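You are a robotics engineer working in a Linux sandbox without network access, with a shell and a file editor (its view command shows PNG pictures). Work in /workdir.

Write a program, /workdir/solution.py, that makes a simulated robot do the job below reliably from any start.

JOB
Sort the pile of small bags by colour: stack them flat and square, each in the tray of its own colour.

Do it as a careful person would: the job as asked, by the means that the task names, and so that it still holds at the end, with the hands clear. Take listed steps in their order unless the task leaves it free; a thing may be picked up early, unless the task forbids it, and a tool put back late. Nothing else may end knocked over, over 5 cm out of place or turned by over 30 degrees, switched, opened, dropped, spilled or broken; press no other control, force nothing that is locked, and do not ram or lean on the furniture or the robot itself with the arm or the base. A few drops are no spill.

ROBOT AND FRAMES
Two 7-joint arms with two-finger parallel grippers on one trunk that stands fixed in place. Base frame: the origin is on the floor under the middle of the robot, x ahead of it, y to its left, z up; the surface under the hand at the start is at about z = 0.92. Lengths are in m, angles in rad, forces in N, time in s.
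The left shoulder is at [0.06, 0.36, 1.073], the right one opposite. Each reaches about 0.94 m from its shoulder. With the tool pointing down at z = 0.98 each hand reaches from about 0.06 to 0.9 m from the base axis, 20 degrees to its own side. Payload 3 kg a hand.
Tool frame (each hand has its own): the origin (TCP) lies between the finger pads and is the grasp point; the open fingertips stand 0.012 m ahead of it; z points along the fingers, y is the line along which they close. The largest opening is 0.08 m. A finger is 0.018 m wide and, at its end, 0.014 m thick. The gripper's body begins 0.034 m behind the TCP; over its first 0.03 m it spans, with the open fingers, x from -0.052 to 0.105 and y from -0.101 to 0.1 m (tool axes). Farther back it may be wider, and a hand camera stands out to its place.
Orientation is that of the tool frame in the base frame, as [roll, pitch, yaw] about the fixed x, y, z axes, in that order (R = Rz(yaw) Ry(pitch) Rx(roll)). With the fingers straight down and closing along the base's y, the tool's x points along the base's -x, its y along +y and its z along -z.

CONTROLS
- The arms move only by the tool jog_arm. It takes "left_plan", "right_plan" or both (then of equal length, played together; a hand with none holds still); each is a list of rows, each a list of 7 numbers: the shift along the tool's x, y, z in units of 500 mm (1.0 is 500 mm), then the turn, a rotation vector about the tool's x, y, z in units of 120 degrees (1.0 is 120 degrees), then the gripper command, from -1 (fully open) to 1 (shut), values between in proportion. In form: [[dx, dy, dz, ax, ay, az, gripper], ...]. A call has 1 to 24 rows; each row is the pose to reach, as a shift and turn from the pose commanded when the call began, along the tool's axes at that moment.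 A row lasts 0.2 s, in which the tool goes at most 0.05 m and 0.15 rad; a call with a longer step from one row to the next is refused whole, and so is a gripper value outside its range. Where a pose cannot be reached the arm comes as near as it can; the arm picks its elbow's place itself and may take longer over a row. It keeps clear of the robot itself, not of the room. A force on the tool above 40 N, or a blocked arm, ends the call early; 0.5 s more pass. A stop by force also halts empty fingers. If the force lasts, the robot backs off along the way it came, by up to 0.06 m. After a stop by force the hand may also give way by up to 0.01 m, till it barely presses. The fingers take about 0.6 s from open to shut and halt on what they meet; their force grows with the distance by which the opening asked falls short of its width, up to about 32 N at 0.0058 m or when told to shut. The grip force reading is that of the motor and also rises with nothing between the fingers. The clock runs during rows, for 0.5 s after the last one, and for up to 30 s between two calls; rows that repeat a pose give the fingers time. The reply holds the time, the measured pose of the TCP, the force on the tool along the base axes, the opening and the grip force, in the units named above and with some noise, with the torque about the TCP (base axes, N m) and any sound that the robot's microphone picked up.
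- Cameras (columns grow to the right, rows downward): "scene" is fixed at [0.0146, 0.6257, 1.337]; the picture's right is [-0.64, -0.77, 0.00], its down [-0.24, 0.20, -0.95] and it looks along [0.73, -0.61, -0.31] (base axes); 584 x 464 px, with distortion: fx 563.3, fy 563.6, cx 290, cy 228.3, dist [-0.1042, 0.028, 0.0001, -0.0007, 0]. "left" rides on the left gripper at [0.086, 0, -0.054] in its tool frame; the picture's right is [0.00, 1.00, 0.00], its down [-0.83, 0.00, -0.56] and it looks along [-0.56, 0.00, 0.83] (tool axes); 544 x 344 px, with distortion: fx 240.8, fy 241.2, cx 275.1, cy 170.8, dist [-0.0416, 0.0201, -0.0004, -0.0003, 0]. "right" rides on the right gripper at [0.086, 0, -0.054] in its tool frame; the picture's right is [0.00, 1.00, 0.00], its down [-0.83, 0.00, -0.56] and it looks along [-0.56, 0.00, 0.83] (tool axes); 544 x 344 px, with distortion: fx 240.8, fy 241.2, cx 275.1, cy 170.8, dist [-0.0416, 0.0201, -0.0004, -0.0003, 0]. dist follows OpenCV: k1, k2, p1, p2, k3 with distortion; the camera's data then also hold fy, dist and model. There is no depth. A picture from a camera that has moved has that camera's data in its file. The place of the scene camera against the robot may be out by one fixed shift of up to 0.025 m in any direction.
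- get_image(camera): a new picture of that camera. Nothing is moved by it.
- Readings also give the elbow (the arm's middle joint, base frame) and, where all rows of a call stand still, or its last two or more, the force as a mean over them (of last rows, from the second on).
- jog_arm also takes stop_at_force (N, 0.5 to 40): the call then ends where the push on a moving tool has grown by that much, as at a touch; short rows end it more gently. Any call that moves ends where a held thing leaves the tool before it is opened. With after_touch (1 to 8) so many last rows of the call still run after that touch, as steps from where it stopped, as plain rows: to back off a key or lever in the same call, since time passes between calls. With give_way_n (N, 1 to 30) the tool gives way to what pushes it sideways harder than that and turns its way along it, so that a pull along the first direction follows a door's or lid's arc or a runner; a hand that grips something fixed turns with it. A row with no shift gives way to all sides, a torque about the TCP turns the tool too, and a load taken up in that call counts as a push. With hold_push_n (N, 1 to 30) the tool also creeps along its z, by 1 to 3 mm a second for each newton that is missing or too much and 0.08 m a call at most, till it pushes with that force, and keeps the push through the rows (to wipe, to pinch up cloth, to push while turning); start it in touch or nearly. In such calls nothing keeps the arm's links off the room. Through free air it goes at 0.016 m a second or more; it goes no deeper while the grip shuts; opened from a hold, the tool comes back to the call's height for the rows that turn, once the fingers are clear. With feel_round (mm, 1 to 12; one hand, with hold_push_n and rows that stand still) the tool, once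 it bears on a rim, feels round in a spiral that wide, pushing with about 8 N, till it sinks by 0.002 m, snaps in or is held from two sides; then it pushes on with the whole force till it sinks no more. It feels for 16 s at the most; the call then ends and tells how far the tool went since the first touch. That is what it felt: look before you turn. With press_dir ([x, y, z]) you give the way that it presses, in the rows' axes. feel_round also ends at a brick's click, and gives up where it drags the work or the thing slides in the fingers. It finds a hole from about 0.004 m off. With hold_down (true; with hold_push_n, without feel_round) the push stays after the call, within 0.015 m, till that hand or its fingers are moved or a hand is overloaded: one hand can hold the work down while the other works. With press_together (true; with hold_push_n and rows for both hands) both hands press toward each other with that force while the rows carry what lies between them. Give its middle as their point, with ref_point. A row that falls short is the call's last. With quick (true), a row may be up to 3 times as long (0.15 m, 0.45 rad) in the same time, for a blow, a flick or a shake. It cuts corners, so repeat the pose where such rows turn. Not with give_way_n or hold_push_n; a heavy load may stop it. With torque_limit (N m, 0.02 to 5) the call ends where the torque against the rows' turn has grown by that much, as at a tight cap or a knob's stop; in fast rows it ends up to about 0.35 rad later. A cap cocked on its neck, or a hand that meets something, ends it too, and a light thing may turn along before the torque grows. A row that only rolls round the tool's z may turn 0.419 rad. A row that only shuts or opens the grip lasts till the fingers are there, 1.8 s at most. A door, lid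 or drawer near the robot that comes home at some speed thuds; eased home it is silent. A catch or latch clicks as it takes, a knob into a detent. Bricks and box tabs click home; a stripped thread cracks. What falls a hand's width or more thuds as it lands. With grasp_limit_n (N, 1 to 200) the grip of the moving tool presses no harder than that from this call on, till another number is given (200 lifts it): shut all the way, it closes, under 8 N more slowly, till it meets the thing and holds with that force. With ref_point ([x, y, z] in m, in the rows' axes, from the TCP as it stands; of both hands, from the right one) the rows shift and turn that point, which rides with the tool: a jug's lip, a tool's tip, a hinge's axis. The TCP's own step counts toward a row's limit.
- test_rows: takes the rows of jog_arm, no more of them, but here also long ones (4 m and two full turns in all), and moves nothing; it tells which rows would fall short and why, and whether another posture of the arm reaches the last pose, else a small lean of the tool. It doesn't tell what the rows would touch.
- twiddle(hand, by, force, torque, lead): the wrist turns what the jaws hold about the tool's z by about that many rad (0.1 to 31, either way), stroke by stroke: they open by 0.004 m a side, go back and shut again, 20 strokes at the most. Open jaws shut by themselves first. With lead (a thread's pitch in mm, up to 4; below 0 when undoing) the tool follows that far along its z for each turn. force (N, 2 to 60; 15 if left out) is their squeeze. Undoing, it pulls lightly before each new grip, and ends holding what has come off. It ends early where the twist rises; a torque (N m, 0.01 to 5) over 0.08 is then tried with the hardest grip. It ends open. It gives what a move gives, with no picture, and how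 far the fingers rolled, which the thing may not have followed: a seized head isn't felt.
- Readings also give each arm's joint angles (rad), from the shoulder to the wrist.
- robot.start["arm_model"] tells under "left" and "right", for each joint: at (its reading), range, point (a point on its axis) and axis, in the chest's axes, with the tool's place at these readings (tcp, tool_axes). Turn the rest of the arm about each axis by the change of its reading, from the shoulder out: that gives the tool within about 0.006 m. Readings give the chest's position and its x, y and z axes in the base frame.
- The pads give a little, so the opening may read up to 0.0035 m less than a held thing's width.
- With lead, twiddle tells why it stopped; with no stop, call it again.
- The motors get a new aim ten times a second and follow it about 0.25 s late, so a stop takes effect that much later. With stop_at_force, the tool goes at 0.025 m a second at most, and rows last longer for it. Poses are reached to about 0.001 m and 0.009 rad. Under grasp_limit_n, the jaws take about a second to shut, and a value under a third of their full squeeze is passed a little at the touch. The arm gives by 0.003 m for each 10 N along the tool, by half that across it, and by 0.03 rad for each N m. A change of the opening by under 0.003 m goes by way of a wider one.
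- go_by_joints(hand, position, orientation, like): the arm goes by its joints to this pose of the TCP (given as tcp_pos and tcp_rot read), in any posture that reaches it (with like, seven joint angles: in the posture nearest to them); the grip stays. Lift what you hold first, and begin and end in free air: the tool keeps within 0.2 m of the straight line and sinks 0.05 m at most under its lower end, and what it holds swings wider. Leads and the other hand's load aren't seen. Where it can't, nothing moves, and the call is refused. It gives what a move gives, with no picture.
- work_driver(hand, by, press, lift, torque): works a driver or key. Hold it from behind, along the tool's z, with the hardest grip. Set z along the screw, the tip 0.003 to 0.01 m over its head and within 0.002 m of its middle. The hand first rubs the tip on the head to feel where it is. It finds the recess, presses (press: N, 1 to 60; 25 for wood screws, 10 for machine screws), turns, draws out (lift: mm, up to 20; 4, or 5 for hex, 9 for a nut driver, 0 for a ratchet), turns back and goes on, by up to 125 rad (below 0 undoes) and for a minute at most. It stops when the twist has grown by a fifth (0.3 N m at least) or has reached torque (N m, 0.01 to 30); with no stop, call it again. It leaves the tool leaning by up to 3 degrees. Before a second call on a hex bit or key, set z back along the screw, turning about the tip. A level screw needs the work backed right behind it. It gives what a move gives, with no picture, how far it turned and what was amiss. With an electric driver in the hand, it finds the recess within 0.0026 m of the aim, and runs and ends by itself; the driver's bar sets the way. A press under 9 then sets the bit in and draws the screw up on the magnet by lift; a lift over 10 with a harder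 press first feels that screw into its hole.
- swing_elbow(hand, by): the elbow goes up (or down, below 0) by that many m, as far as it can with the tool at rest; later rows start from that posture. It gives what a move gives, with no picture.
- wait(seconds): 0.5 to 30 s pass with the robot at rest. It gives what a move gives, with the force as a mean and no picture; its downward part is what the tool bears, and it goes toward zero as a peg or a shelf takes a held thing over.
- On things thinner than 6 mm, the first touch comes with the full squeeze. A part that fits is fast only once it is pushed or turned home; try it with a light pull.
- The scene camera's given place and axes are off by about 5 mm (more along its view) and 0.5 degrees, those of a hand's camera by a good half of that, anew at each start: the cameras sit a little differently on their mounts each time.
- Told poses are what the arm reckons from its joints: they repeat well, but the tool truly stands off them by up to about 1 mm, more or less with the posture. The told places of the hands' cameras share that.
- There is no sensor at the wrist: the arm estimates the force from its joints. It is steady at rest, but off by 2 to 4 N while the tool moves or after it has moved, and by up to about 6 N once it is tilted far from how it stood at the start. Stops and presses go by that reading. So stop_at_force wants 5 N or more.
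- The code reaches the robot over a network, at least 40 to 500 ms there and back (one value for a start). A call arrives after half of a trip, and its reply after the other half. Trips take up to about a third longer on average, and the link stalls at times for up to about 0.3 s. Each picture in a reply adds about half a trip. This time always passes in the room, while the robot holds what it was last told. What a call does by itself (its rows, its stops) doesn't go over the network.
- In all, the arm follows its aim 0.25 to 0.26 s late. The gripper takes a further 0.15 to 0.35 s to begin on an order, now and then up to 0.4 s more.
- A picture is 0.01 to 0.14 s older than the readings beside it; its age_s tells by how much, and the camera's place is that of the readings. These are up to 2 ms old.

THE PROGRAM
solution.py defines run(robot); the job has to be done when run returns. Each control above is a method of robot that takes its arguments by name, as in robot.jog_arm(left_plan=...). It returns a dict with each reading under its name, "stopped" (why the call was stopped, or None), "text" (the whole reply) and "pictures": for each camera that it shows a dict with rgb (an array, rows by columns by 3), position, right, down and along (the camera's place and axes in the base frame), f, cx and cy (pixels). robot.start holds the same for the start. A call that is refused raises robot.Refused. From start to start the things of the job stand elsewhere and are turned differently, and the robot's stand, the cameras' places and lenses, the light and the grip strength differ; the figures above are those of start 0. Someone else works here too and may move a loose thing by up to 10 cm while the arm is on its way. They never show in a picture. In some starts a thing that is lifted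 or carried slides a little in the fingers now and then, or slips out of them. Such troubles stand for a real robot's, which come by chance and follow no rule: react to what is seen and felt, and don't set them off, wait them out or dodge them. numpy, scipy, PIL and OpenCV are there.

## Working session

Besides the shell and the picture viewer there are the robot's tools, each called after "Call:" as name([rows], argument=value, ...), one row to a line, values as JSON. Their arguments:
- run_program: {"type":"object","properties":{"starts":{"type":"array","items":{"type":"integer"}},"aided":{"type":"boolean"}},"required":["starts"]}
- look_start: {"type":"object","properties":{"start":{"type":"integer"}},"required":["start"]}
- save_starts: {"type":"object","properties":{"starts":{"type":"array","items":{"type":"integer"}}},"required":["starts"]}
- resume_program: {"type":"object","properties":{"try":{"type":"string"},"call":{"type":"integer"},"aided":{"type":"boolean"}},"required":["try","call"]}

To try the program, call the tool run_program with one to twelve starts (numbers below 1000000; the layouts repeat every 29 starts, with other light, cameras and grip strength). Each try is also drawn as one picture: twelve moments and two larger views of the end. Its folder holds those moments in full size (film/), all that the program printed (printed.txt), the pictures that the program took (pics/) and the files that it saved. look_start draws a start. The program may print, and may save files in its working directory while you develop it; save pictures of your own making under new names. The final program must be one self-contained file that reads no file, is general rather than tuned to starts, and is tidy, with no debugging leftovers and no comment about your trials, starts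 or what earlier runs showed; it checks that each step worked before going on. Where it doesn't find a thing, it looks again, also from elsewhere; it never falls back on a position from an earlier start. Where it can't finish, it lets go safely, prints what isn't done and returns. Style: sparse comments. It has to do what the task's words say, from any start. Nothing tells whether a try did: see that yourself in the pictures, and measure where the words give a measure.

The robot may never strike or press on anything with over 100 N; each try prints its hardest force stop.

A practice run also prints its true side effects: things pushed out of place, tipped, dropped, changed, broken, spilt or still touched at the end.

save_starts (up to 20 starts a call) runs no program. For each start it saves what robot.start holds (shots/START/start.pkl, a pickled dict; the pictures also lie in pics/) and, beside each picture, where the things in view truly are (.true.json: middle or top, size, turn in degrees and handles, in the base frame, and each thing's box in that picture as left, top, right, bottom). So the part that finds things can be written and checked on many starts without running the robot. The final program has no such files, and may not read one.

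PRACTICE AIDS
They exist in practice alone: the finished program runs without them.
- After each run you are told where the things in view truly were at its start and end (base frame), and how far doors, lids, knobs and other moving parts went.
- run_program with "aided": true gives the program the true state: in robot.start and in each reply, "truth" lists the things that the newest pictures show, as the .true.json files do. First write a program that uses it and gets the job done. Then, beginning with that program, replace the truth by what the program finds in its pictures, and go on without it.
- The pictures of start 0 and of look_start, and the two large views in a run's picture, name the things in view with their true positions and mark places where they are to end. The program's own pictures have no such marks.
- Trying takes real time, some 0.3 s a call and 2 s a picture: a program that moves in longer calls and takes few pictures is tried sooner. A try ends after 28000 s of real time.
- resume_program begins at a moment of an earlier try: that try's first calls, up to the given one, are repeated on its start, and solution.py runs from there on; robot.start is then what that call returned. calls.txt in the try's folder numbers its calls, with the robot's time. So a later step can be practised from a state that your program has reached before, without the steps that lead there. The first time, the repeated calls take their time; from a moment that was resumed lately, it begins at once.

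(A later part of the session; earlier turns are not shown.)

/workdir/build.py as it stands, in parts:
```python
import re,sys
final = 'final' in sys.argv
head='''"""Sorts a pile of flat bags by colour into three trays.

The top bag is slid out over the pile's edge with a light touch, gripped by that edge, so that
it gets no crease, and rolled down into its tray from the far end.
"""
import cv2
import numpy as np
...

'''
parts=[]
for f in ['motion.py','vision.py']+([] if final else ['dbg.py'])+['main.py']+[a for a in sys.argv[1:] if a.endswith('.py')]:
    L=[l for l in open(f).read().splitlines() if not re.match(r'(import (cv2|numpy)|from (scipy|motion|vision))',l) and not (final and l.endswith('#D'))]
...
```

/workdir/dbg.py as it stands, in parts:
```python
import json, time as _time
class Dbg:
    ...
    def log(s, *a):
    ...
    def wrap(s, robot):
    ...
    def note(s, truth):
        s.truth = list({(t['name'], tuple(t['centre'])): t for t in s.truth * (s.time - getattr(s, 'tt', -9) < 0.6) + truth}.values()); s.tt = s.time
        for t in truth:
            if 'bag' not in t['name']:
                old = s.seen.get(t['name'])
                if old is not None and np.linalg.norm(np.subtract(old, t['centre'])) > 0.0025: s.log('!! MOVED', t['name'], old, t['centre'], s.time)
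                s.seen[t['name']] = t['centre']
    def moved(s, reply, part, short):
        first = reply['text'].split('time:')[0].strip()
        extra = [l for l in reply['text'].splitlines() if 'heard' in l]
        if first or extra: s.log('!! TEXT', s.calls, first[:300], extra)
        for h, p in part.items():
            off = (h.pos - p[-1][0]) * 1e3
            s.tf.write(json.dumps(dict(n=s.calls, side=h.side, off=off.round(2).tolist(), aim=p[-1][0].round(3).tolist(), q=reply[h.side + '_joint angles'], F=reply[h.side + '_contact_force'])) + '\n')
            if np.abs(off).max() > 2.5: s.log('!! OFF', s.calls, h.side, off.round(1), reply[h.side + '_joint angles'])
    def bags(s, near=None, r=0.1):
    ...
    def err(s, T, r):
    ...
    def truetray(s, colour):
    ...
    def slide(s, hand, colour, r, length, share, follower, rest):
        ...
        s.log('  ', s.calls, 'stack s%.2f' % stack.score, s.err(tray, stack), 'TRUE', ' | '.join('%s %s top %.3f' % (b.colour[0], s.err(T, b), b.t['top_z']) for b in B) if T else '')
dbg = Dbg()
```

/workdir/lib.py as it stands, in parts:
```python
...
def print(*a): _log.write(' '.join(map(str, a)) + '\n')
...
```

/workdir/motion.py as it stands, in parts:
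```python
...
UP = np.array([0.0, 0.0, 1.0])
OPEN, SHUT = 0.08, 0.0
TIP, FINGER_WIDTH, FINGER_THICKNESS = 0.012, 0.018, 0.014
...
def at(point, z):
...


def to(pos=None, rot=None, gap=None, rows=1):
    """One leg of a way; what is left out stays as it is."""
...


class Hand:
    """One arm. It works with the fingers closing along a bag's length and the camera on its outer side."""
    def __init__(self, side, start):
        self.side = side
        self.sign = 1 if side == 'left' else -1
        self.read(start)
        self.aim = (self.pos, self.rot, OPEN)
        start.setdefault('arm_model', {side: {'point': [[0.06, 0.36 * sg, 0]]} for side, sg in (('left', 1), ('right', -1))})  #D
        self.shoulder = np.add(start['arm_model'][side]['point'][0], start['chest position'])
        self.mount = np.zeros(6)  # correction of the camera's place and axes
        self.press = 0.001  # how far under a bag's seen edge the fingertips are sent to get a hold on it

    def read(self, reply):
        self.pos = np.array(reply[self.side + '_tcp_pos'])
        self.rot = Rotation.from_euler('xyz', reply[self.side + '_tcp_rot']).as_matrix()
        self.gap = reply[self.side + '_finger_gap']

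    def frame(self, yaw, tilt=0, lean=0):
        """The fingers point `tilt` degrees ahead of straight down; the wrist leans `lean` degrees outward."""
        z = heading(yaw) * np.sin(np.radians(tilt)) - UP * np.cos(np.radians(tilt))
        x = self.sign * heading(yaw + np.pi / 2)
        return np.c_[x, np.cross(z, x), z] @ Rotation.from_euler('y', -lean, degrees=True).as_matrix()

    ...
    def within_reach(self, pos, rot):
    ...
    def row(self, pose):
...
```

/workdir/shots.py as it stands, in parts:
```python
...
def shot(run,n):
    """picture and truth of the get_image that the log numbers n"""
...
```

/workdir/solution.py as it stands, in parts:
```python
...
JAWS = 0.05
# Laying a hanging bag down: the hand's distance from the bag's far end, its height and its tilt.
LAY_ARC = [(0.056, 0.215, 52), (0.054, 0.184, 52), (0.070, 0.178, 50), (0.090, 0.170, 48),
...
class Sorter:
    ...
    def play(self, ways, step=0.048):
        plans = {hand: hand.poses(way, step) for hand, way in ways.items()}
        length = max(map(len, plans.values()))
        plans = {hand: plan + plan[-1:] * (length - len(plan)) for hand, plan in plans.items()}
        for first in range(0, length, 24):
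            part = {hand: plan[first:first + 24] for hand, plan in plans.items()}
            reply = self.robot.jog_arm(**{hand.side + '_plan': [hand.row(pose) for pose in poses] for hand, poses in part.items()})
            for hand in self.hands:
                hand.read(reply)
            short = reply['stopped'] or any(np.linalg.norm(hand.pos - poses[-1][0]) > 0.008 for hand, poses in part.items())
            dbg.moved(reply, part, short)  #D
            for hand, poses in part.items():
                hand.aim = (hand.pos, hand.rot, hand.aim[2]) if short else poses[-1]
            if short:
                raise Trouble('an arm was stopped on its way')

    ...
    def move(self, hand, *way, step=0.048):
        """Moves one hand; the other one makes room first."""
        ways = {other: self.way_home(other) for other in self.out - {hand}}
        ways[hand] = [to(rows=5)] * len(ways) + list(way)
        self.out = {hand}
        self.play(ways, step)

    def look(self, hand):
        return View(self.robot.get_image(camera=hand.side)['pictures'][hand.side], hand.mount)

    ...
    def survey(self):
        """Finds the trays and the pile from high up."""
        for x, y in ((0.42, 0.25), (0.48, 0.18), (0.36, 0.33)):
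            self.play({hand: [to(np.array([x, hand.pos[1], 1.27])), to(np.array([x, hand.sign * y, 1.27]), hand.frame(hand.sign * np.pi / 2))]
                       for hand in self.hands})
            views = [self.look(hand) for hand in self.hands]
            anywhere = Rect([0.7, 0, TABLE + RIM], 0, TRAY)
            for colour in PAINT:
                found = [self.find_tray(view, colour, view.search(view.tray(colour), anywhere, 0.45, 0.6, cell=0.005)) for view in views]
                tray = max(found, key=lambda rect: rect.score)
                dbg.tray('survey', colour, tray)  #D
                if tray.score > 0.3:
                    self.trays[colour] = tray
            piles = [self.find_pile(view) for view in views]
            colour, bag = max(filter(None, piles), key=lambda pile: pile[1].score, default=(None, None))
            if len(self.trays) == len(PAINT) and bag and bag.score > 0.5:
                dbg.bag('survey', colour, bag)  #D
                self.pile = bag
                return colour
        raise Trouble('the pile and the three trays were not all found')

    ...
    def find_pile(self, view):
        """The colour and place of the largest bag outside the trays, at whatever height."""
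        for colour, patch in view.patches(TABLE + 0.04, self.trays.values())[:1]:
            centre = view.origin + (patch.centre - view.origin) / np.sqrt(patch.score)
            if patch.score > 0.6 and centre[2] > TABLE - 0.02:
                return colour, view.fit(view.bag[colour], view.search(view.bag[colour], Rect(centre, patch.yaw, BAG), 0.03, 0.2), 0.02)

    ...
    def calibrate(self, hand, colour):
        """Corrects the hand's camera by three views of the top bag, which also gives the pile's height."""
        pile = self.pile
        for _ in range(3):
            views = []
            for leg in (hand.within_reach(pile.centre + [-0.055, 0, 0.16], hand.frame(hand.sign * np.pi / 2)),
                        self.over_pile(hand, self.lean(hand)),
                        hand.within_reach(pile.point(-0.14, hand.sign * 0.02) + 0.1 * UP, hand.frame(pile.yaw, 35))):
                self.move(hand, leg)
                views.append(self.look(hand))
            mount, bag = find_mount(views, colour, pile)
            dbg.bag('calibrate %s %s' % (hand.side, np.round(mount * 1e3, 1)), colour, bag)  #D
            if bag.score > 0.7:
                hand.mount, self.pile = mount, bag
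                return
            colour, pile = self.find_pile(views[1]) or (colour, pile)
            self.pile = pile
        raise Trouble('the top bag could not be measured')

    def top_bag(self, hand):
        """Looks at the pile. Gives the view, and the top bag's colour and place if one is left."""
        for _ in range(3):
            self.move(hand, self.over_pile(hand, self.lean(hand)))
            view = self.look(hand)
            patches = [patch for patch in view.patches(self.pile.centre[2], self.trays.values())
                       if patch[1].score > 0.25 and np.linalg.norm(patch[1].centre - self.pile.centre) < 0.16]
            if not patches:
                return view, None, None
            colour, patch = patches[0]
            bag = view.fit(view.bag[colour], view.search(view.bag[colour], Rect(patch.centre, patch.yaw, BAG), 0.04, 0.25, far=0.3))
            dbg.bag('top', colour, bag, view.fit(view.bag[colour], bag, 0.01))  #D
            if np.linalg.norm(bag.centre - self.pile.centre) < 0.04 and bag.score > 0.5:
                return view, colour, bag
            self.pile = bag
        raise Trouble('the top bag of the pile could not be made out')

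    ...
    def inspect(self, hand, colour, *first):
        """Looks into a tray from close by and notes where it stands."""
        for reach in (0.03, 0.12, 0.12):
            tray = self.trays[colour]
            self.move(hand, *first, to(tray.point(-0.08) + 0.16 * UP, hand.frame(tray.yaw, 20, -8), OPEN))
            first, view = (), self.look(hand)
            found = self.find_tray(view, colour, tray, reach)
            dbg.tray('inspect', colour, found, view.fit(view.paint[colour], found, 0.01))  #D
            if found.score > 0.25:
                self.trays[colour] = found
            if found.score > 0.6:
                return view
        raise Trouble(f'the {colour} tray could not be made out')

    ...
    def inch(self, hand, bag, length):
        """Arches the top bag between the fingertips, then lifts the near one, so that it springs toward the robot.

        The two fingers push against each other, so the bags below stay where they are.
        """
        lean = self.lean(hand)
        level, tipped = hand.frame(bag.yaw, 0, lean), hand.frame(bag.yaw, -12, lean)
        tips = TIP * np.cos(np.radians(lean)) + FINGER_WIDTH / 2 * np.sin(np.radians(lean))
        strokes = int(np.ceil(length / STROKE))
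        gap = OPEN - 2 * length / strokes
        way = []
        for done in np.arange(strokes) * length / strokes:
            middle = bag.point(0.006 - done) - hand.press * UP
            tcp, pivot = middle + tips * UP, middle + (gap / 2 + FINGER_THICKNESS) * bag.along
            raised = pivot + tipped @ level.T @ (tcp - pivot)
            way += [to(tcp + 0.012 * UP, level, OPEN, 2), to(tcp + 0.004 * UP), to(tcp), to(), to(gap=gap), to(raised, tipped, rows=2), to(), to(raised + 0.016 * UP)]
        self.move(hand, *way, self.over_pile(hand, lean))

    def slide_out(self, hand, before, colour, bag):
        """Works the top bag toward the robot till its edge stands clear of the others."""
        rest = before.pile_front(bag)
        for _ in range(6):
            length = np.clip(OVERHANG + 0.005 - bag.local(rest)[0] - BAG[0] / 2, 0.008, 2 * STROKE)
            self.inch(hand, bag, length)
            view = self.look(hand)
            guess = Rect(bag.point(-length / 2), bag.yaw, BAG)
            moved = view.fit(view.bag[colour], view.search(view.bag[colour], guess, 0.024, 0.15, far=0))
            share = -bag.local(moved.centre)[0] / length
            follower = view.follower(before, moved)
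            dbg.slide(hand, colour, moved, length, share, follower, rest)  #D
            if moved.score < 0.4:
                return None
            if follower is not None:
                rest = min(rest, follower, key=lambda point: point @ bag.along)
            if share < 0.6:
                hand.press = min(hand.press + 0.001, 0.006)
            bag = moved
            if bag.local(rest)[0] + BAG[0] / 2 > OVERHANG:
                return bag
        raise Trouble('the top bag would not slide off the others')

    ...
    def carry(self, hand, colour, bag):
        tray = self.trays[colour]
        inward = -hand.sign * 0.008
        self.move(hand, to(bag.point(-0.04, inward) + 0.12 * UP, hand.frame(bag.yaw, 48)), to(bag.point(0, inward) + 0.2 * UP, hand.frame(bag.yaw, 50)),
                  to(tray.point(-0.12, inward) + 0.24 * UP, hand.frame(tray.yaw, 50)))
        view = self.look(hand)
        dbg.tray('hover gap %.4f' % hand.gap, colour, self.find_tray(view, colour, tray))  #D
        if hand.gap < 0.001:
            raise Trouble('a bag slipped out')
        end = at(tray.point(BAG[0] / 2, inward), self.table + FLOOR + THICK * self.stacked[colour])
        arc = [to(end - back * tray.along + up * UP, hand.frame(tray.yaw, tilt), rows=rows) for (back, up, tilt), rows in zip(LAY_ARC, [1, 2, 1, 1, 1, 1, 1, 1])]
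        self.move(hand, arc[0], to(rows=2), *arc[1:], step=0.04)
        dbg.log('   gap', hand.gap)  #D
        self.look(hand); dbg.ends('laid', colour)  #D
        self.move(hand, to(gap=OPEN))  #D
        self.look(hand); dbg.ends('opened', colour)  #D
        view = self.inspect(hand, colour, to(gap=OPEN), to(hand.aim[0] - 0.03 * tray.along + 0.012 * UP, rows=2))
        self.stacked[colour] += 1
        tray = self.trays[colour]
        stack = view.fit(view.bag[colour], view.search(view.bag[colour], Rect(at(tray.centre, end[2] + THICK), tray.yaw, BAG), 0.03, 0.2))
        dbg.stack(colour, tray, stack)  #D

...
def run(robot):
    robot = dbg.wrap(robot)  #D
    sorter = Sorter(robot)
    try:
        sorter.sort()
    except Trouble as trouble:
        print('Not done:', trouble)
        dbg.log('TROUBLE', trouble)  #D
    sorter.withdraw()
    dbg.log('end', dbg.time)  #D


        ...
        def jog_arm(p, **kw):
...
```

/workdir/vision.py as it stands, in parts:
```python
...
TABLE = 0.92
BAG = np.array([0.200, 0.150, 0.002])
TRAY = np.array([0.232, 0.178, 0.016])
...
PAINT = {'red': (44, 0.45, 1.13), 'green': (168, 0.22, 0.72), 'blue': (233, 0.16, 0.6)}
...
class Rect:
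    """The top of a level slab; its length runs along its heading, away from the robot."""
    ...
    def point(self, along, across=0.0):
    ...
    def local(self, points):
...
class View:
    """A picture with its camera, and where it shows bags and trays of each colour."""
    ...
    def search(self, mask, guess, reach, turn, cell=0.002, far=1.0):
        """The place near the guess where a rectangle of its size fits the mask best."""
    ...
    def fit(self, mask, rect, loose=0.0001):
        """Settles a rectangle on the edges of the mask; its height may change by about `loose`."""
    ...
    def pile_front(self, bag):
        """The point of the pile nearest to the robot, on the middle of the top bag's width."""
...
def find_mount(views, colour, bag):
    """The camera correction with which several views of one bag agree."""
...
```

View /workdir/v/m.png

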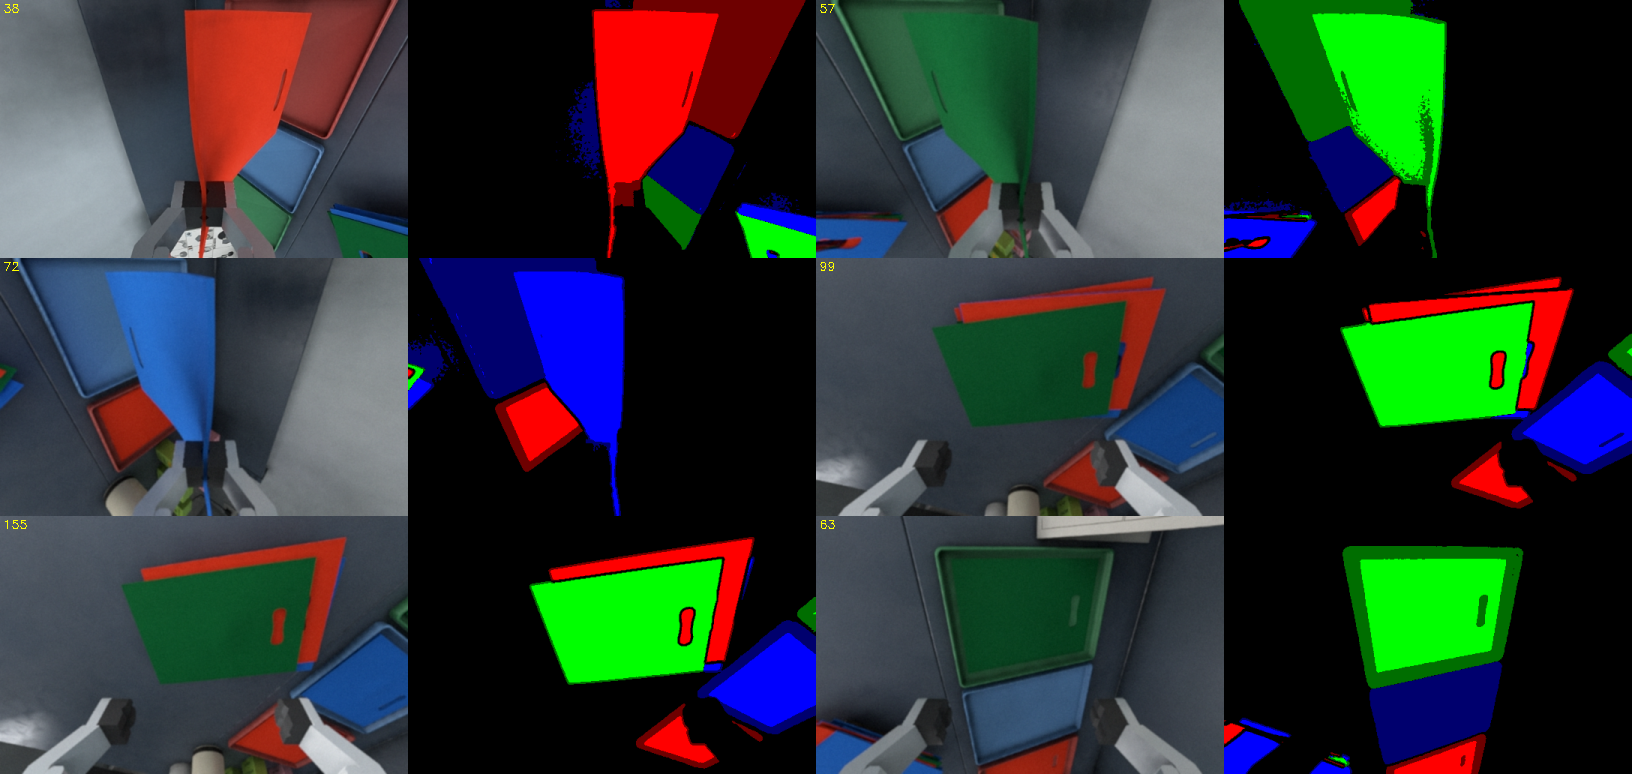

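```bash
cd /workdir && cp main.py main_v15.py && python3 - <<'EOF'
import re
m=open('motion.py').read()
m=m.replace("""        self.press = 0.001  # how far under a bag's seen edge the fingertips are sent to get a hold on it
""","""        self.press = 0.003  # how far under a bag's seen top the fingertips are sent to get a hold on it
""")
m=m.replace("""        self.gap = reply[self.side + '_finger_gap']
""","""        self.gap = reply[self.side + '_finger_gap']
        self.joints = reply[self.side + '_joint angles']

    def holding(self):
        return 0.001 < self.gap < 0.005
""")
open('motion.py','w').write(m)
d=open('dbg.py').read()
d=d.replace("""        if first or extra: s.log(""","""        if short: s.log('!! SHORT', s.calls, reply['stopped'], [l for l in reply['text'].splitlines() if not re.match(r'(left_|right_|chest|time)', l)])
        if first or extra: s.log(""").replace("import json, time as _time","import json, re, time as _time")
d=d.replace("""            if 'bag' not in t['name']:""","""            if 'bag' not in t['name'] and 'carton' not in t['name']:""")
open('dbg.py','w').write(d)
EOF
cat > main.py <<'EOF'
import numpy as np
from motion import *
from vision import *

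RIM, FLOOR, THICK = 0.016, 0.004, 0.002
OVERHANG, STROKE, TIPPING = 0.021, 0.009, -12
JAWS, INWARD = 0.05, 0.008
# Laying a hanging bag down: the hand's distance from the bag's far end, its height and its tilt.
LAY_ARC = [(0.056, 0.215, 52), (0.054, 0.184, 52), (0.070, 0.178, 50), (0.090, 0.170, 48),
           (0.114, 0.155, 45), (0.138, 0.130, 42), (0.157, 0.100, 36), (0.171, 0.072, 30)]


class Trouble(Exception):
    pass


class Sorter:
    def __init__(self, robot):
        self.robot = robot
        self.hands = [Hand(side, robot.start) for side in ('left', 'right')]
        self.out = set(self.hands)
        self.trays = {}
        self.stacked = dict.fromkeys(PAINT, 0)
        self.pile = None

    # Moving and looking

    def play(self, ways, step=0.048):
        plans = {hand: hand.poses(way, step) for hand, way in ways.items()}
        length = max(map(len, plans.values()))
        plans = {hand: plan + plan[-1:] * (length - len(plan)) for hand, plan in plans.items()}
        for first in range(0, length, 24):
            part = {hand: plan[first:first + 24] for hand, plan in plans.items()}
            try:
                reply = self.robot.jog_arm(**{hand.side + '_plan': [hand.row(pose) for pose in poses] for hand, poses in part.items()})
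            except self.robot.Refused as refusal:
                raise Trouble(f'a move was refused: {refusal}')
            for hand in self.hands:
                hand.read(reply)
            short = reply['stopped'] or any(np.linalg.norm(hand.pos - poses[-1][0]) > 0.008 for hand, poses in part.items())
            dbg.moved(reply, part, short)  #D
            for hand, poses in part.items():
                hand.aim = (hand.pos, hand.rot, SHUT if hand.holding() else min(hand.gap, OPEN)) if short else poses[-1]
            if short:
                self.out |= set(part)
                raise Trouble('an arm was stopped on its way')

    def way_home(self, hand):
        pos = hand.aim[0]
        return [to(np.array([0.44, pos[1], max(pos[2], 1.2)]), gap=OPEN), to(np.array([0.42, hand.sign * 0.45, 1.25]))]

    def move(self, hand, *way, step=0.048):
        """Moves one hand; the other one makes room first."""
        ways = {other: self.way_home(other) for other in self.out - {hand}}
        ways[hand] = [to(rows=5)] * len(ways) + list(way)
        self.out = {hand}
        self.play(ways, step)

    def raise_elbow(self, hand):
        """Puts the arm back into its upright posture, from which it drifts round by round."""
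        pos, rot, _ = hand.aim
        reach = pos - hand.shoulder
        like = [np.arctan2(reach[1], reach[0]), 0, 0, 1.9, 0, 1.3, hand.joints[6]]
        try:
            reply = self.robot.go_by_joints(hand=hand.side, position=pos.tolist(), like=[float(angle) for angle in like],
                                            orientation=Rotation.from_matrix(rot).as_euler('xyz').tolist())
        except self.robot.Refused:
            dbg.log('!! REFUSED go_by_joints')  #D
            return
        hand.read(reply)
        dbg.moved(reply, {hand: [hand.aim]}, reply['stopped'])  #D
        if np.linalg.norm(hand.pos - pos) > 0.004:
            hand.aim = (hand.pos, hand.rot, hand.aim[2])

    def back_off(self):
        """Lets go and lifts the fingers clear."""
        for hand in list(self.out):
            for way in ([to(gap=OPEN), to()] * hand.holding(), [to(hand.aim[0] - 0.04 * hand.aim[1][:, 2])], [to(gap=OPEN)]):
                if way:
                    try:
                        self.play({hand: way})
                    except Trouble:
                        pass

    def look(self, hand):
        return View(self.robot.get_image(camera=hand.side)['pictures'][hand.side], hand.mount)

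    # Finding the things

    def overview(self, x, y):
        """Both hands' views of the table from high up."""
        self.out = set(self.hands)
        self.play({hand: [to(np.array([x, hand.pos[1], 1.27]), gap=OPEN), to(np.array([x, hand.sign * y, 1.27]), hand.frame(hand.sign * np.pi / 2))]
                   for hand in self.hands})
        return [self.look(hand) for hand in self.hands]

    def survey(self):
        """Finds the trays and the pile, and gives the top bag's colour."""
        for x, y in ((0.42, 0.25), (0.48, 0.18), (0.36, 0.33)):
            views = self.overview(x, y)
            anywhere = Rect([0.7, 0, TABLE + RIM], 0, TRAY)
            for colour in PAINT:
                found = [self.find_tray(view, colour, view.search(view.tray(colour), anywhere, 0.45, 0.6, cell=0.005)) for view in views]
                tray = max(found, key=lambda rect: rect.score)
                dbg.tray('survey', colour, tray)  #D
                if tray.score > 0.3:
                    self.trays[colour] = tray
            piles = [self.find_pile(view) for view in views]
            colour, bag = max(filter(None, piles), key=lambda pile: pile[1].score, default=(None, None))
            if len(self.trays) == len(PAINT) and bag and bag.score > 0.4:
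                dbg.bag('survey', colour, bag)  #D
                self.pile = bag
                return colour
        raise Trouble('the pile and the three trays were not all found')

    def find_tray(self, view, colour, guess, reach=0.02):
        guess = Rect(at(guess.centre, TABLE + RIM), guess.yaw, TRAY)
        return view.fit(view.paint[colour], view.search(view.tray(colour), guess, reach, 0.05 + 2 * reach), 0.001)

    def find_pile(self, view):
        """The colour and place of the largest bag outside the trays, at whatever height."""
        for colour, patch in view.patches(TABLE + 0.04, self.trays.values())[:1]:
            centre = view.origin + (patch.centre - view.origin) / np.sqrt(patch.score)
            if patch.score > 0.6 and centre[2] > TABLE - 0.02:
                return colour, view.fit(view.bag[colour], view.search(view.bag[colour], Rect(centre, patch.yaw, BAG), 0.03, 0.2), 0.02)

    def over_pile(self, hand):
        """The pose for a look at the pile, leaning outward as far as the arm's reach asks."""
        for lean in range(0, 30, 5):
            pos = self.pile.point(-0.04, hand.sign * (0.025 + 0.002 * lean)) + 0.14 * UP
            rot = hand.frame(self.pile.yaw, 0, lean)
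            if hand.slack(pos, rot) > 0.03:
                break
        return to(hand.within_reach(pos, rot)[0], rot, OPEN)

    def calibrate(self, hand, colour):
        """Corrects the hand's camera by three views of the top bag, which also gives the pile's height."""
        for _ in range(3):
            views = []
            for leg in (hand.within_reach(self.pile.centre + [-0.055, 0, 0.16], hand.frame(hand.sign * np.pi / 2)),
                        self.over_pile(hand),
                        hand.within_reach(self.pile.point(-0.14, hand.sign * 0.02) + 0.1 * UP, hand.frame(self.pile.yaw, 35))):
                self.move(hand, leg)
                views.append(self.look(hand))
            mount, bag = find_mount(views, colour, self.pile)
            dbg.bag('calibrate %s %s' % (hand.side, np.round(mount * 1e3, 1)), colour, bag)  #D
            if bag.score > 0.7:
                hand.mount, self.pile = mount, bag
                return
            colour, self.pile = self.find_pile(views[1]) or (colour, self.pile)
        raise Trouble('the top bag could not be measured')

    def top_bag(self, hand):
        """Looks at the pile. Gives the view, and the top bag's colour and place if one is left."""
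        for _ in range(3):
            self.move(hand, self.over_pile(hand))
            if abs(hand.joints[2]) > 0.9:
                self.raise_elbow(hand)
            view = self.look(hand)
            patches = [patch for patch in view.patches(self.pile.centre[2], self.trays.values())
                       if patch[1].score > 0.25 and np.linalg.norm(patch[1].centre - self.pile.centre) < 0.16]
            if not patches:
                return view, None, None
            colour, patch = patches[0]
            bag = view.fit(view.bag[colour], view.search(view.bag[colour], Rect(patch.centre, patch.yaw, BAG), 0.04, 0.25, far=0.3))
            dbg.bag('top', colour, bag, view.fit(view.bag[colour], bag, 0.01))  #D
            if np.linalg.norm(bag.centre - self.pile.centre) < 0.04 and bag.score > 0.3:
                return view, colour, bag
            self.pile = bag
        raise Trouble('the top bag of the pile could not be made out')

    def hand_for(self, colour):
        tray = self.trays[colour]
        return max(self.hands, key=lambda hand: hand.slack(at(tray.point(0.045), TABLE + 0.22), hand.frame(tray.yaw, 52)))

    def inspect(self, hand, colour, *first):
        """Looks into a tray from close by and notes where it stands."""
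        for reach in (0.03, 0.12, 0.12):
            tray = self.trays[colour]
            self.move(hand, *first, to(*hand.within_reach(tray.point(-0.08) + 0.16 * UP, hand.frame(tray.yaw, 20, -8))[:2], OPEN))
            first, view = (), self.look(hand)
            found = self.find_tray(view, colour, tray, reach)
            dbg.tray('inspect', colour, found, view.fit(view.paint[colour], found, 0.01))  #D
            if found.score > 0.25:
                self.trays[colour] = found
            if found.score > 0.5:
                return view
        raise Trouble(f'the {colour} tray could not be made out')

    # Taking a bag

    def inch(self, hand, bag, length):
        """Arches the top bag between the fingertips, then lifts the near one, so that it springs toward the robot.

        The two fingers push against each other, so the bags below stay where they are.
        """
        level, tipped = hand.frame(bag.yaw), hand.frame(bag.yaw, TIPPING)
        strokes = int(np.ceil(length / STROKE))
        gap = OPEN - 2 * length / strokes
        way = []
        for done in np.arange(strokes) * length / strokes:
            middle = bag.point(0.006 - done) - hand.press * UP
            tcp, pivot = middle + TIP * UP, middle + (gap / 2 + FINGER_THICKNESS) * bag.along
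            raised = pivot + tipped @ level.T @ (tcp - pivot)
            way += [to(tcp + 0.014 * UP, level, OPEN, 2), to(tcp + 0.004 * UP), to(tcp), to(), to(gap=gap), to(raised, tipped, rows=2), to(), to(raised + 0.016 * UP)]
        try:
            self.move(hand, *way, self.over_pile(hand))
        except Trouble:
            self.back_off()
            self.move(hand, self.over_pile(hand))
            self.raise_elbow(hand)

    def follow(self, view, colour, bag, shift):
        """Finds the top bag again after it may have come nearer by up to `shift`."""
        guess = Rect(bag.point(-shift / 2), bag.yaw, BAG)
        found = view.fit(view.bag[colour], view.search(view.bag[colour], guess, 0.012 + shift / 2, 0.15, far=0))
        if found.score < 0.3:
            raise Trouble('the top bag was lost from sight')
        return found

    def slide_out(self, hand, before, colour, bag, rest):
        """Works the top bag toward the robot till its edge stands clear of `rest`, the front of the others."""
        for _ in range(6):
            length = min(OVERHANG + 0.005 - bag.local(rest)[0] - BAG[0] / 2, 3 * STROKE)
            self.inch(hand, bag, length)
            view = self.look(hand)
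            moved = self.follow(view, colour, bag, length)
            share = -bag.local(moved.centre)[0] / length
            follower = view.follower(before, moved)
            dbg.slide(hand, colour, moved, length, share, follower, rest)  #D
            if follower is not None:
                rest = min(rest, follower, key=lambda point: point @ bag.along)
            if share < 0.6:
                hand.press = min(hand.press + 0.001, 0.007)
            bag = moved
            if bag.local(rest)[0] + BAG[0] / 2 > OVERHANG:
                return bag
        raise Trouble('the top bag would not slide off the others')

    def grip(self, hand, bag, deeper):
        """Slips the lower finger under the overhanging edge, raises it and shuts. Gives the number of bags felt."""
        edge = bag.point(-BAG[0] / 2, -hand.sign * INWARD) - 0.001 * UP

        def lip(ahead, up, tilt, rows=1):
            rot = hand.frame(bag.yaw, tilt)
            pad = edge + ahead * bag.along + up * UP
            return to(pad + (0.015 - TIP) * rot[:, 2] + JAWS / 2 * hand.sign * rot[:, 1], rot, JAWS, rows)

        self.move(hand, lip(-0.025, 0.03, 30), lip(-0.012, -deeper, 30, 2), lip(0.003, -deeper, 30, 2), lip(0.008, 0.022, 45, 3), to(), to(gap=SHUT), to())
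        dbg.log('   gap', hand.gap)  #D
        count = int(np.digitize(hand.gap, [0.001, 0.0024]))
        if count != 1:
            self.move(hand, to(gap=JAWS), to(rows=2), lip(-0.012, 0.005, 30, 3), lip(-0.03, 0.005, 30), lip(-0.03, 0.05, 30))
        return count

    def slider(self, carrier):
        """The hand that carries the bag also slides it out, unless that is at the end of its reach."""
        def slack(hand):
            return hand.slack(self.pile.point(0.012) + 0.02 * UP, hand.frame(self.pile.yaw, TIPPING))

        return carrier if slack(carrier) > 0.05 else max(self.hands, key=slack)

    def take(self, hand, before, colour, bag):
        """Gets the near edge of the top bag, and of no other, into the hand."""
        slider = self.slider(hand)
        bag = self.slide_out(slider, before, colour, bag, before.pile_front(bag))
        for attempt in range(3):
            if attempt or slider is not hand:
                self.move(hand, self.over_pile(hand))
                self.raise_elbow(hand)
                bag = self.follow(self.look(hand), colour, bag, 0.01)
                dbg.bag('again', colour, bag)  #D
            count = self.grip(hand, bag, 0.003 * attempt)
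            if count == 1:
                return bag
            if count > 1:
                self.move(slider, self.over_pile(slider))
                before = self.look(slider)
                bag = self.follow(before, colour, bag, 0.01)
                bag = self.slide_out(slider, before, colour, bag, bag.point(0.008 - BAG[0] / 2))
        raise Trouble('the top bag could not be gripped')

    # Putting it down

    def hover(self, hand, colour, *first):
        """Brings the hanging bag to its tray and makes sure that the tray still stands there."""
        for _ in range(4):
            tray = self.trays[colour]
            self.move(hand, *first, to(tray.point(-0.12, -hand.sign * INWARD) + 0.24 * UP, hand.frame(tray.yaw, 50)))
            if not hand.holding():
                raise Trouble('a bag slipped out')
            first, view = (), self.look(hand)
            found = max((self.find_tray(view, colour, tray, reach) for reach in (0.006, 0.12)), key=lambda rect: rect.score)
            dbg.tray('hover gap %.4f' % hand.gap, colour, found)  #D
            if found.score > 0.12:
                if np.abs(tray.local(found.centre)).max() < 0.005 and abs(found.yaw - tray.yaw) < 0.04:
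                    return tray
                self.trays[colour] = found
        raise Trouble(f'the {colour} tray is not where it was')

    def lay(self, hand, place):
        """Sets the hanging bag's far end down and rolls the rest after it; gives the way to let go and leave."""
        end = place.point(BAG[0] / 2, -hand.sign * INWARD)
        arc = [to(end - back * place.along + up * UP, hand.frame(place.yaw, tilt)) for back, up, tilt in LAY_ARC]
        self.move(hand, arc[0], to(rows=2), to(*arc[1][:2], rows=2), *arc[2:], step=0.04)
        if not hand.holding():
            raise Trouble('a bag slipped out')
        self.move(hand, to(gap=OPEN))
        return to(hand.aim[0] - 0.03 * place.along + 0.012 * UP, rows=2)

    def carry(self, hand, colour, bag):
        lift = [to(bag.point(along, -hand.sign * INWARD) + up * UP, hand.frame(bag.yaw, 50)) for along, up in ((-0.04, 0.12), (0, 0.2))]
        try:
            tray = self.hover(hand, colour, *lift)
            level = TABLE + FLOOR + THICK * self.stacked[colour]
            leave = self.lay(hand, Rect(at(tray.centre, level), tray.yaw, BAG))
        except Trouble:
            if hand.holding():
                self.move(hand, to(at(hand.pos, self.pile.centre[2] + 0.23)))
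                self.move(hand, self.lay(hand, self.pile))
            else:
                self.pile.centre[2] -= THICK
            raise
        self.pile.centre[2] -= THICK
        self.stacked[colour] += 1
        view = self.inspect(hand, colour, leave)
        tray = self.trays[colour]
        stack = view.fit(view.bag[colour], view.search(view.bag[colour], Rect(at(tray.centre, level + THICK), tray.yaw, BAG), 0.03, 0.2))
        dbg.stack(colour, tray, stack)  #D

    def sort(self):
        colour = self.survey()
        for hand in self.hands:
            self.calibrate(hand, colour)
            for own in PAINT:
                if self.hand_for(own) is hand:
                    self.inspect(hand, own)
        failures = 0
        while True:
            try:
                view, colour, bag = self.top_bag(hand)
                if colour is None:
                    return
                carrier = self.hand_for(colour)
                if self.slider(carrier) is not hand:
                    hand = self.slider(carrier)
                    continue
                dbg.log('==', colour, carrier.side, 'slider', hand.side, 't', dbg.time)  #D
                hand = carrier
                self.carry(hand, colour, self.take(hand, view, colour, bag))
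            except Trouble as trouble:
                dbg.log('TROUBLE', trouble)  #D
                failures += 1
                if failures > 5:
                    raise
                self.back_off()

    def park(self):
        for hand in list(self.out):
            for _ in range(3):
                try:
                    self.play({hand: self.way_home(hand)})
                    break
                except Trouble:
                    self.back_off()


def run(robot):
    robot = dbg.wrap(robot)  #D
    sorter = Sorter(robot)
    try:
        sorter.sort()
        for view in sorter.overview(0.48, 0.18): dbg.log('left over', [(c, round(p.score, 2), p.centre.round(2).tolist()) for c, p in view.patches(TABLE, sorter.trays.values())[:3]])  #D
        dbg.final()  #D
    except Trouble as trouble:
        print('Not done:', trouble)
        dbg.log('TROUBLE', trouble)  #D
        sorter.back_off()
    sorter.park()
    dbg.log('end', dbg.time)  #D
EOF
python3 - <<'EOF'
d=open('/workdir/dbg.py').read()
d=d.replace("dbg = Dbg()","""    def final(s):
        for colour in PAINT:
            T = s.truetray(colour)
            if T: s.log('FINAL', colour, ' | '.join('%s %s top %.3f open %.2f' % (b.colour[0], s.err(T, b), b.t['top_z'], b.t['lies_open']) for b in s.bags(T.centre)))
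dbg = Dbg()""")
d=d.replace("s.time - getattr(s, 'tt', -9) < 0.6","s.time - getattr(s, 'tt', -9) < 0.9")
open('/workdir/dbg.py','w').write(d)
EOF
python3 build.py && python3 -c "import ast;ast.parse(open('solution.py').read())" && cat > h2.py <<'EOF'
# hover check offline: tray guess shifted as though it had been moved
import time,types
from shots import *
src=open('solution.py').read(); exec(src)
rng=np.random.default_rng(0)
S=Sorter.__new__(Sorter)
mounts={'left':np.array([0,-1.4,4.5,-1.1,-5.6,-2.4])/1e3,'right':np.array([1.9,-0.2,3.1,0.3,1.9,2.7])/1e3}
for n,c,side in ((38,'red','right'),(57,'green','left'),(72,'blue','left'),(87,'red','right'),(102,'green','left'),(132,'blue','left'),(158,'green','left')):
    p,t=shot('015_start25',n); v=View(p,mounts[side]); dbg.truth=t; T=dbg.truetray(c)
    out=[]
    for k in range(5):
        d=rng.uniform(-0.07,0.07,2)*(k>0); g=Rect(T.point(*d),T.yaw+rng.uniform(-.15,.15)*(k>0),TRAY); t0=time.process_time()
        f=max((S.find_tray(v,c,g,r) for r in (0.006,0.12)),key=lambda r:r.score)
        out.append('s%.2f %s'%(f.score,dbg.err(T,f)))
    print(n,c,'%.2fs'%(time.process_time()-t0),' | '.join(out))
EOF
python3 h2.py
```

```text
38 red 0.15s s0.33 [1.0 -1.2 -0.3] 0.1 | s0.33 [1.0 -1.2 -0.3] 0.1 | s0.33 [1.0 -1.1 -0.3] 0.1 | s0.33 [1.0 -1.2 -0.3] 0.1 | s0.33 [1.0 -1.2 -0.3] 0.1
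57 green 0.16s s0.32 [1.1 0.4 -0.6] -0.4 | s0.32 [1.1 0.4 -0.6] -0.4 | s0.33 [1.2 0.2 -1.0] -0.3 | s0.32 [1.1 0.5 -0.6] -0.4 | s0.32 [1.1 0.4 -0.6] -0.4
72 blue 0.17s s0.36 [1.2 -0.0 -0.0] -0.4 | s0.37 [1.2 -0.1 0.0] -0.4 | s0.36 [1.2 -0.0 0.0] -0.4 | s0.37 [1.2 -0.1 -0.0] -0.4 | s0.37 [1.2 -0.1 0.0] -0.4
87 red 0.16s s0.32 [1.1 -0.7 -0.3] 0.2 | s0.32 [1.1 -0.7 -0.3] 0.2 | s0.32 [1.1 -0.7 -0.3] 0.2 | s0.32 [1.1 -0.8 -0.3] 0.2 | s0.32 [1.1 -0.7 -0.3] 0.2
102 green 0.18s s0.34 [1.0 0.9 0.1] -0.4 | s0.34 [1.0 0.9 0.1] -0.4 | s0.34 [1.0 0.8 0.0] -0.4 | s0.34 [1.0 0.9 0.1] -0.4 | s0.34 [1.0 0.9 0.1] -0.4
132 blue 0.17s s0.35 [1.0 -0.2 0.1] -0.5 | s0.35 [1.0 -0.2 0.1] -0.5 | s0.35 [1.0 -0.2 0.1] -0.5 | s0.35 [1.0 -0.2 0.1] -0.5 | s0.35 [1.0 -0.2 0.1] -0.5
158 green 0.17s s0.32 [1.1 0.3 -0.6] -0.4 | s0.32 [1.1 0.3 -0.7] -0.4 | s0.32 [1.1 0.3 -0.6] -0.4 | s0.32 [1.1 0.3 -0.7] -0.4 | s0.32 [1.1 0.3 -0.7] -0.4
```

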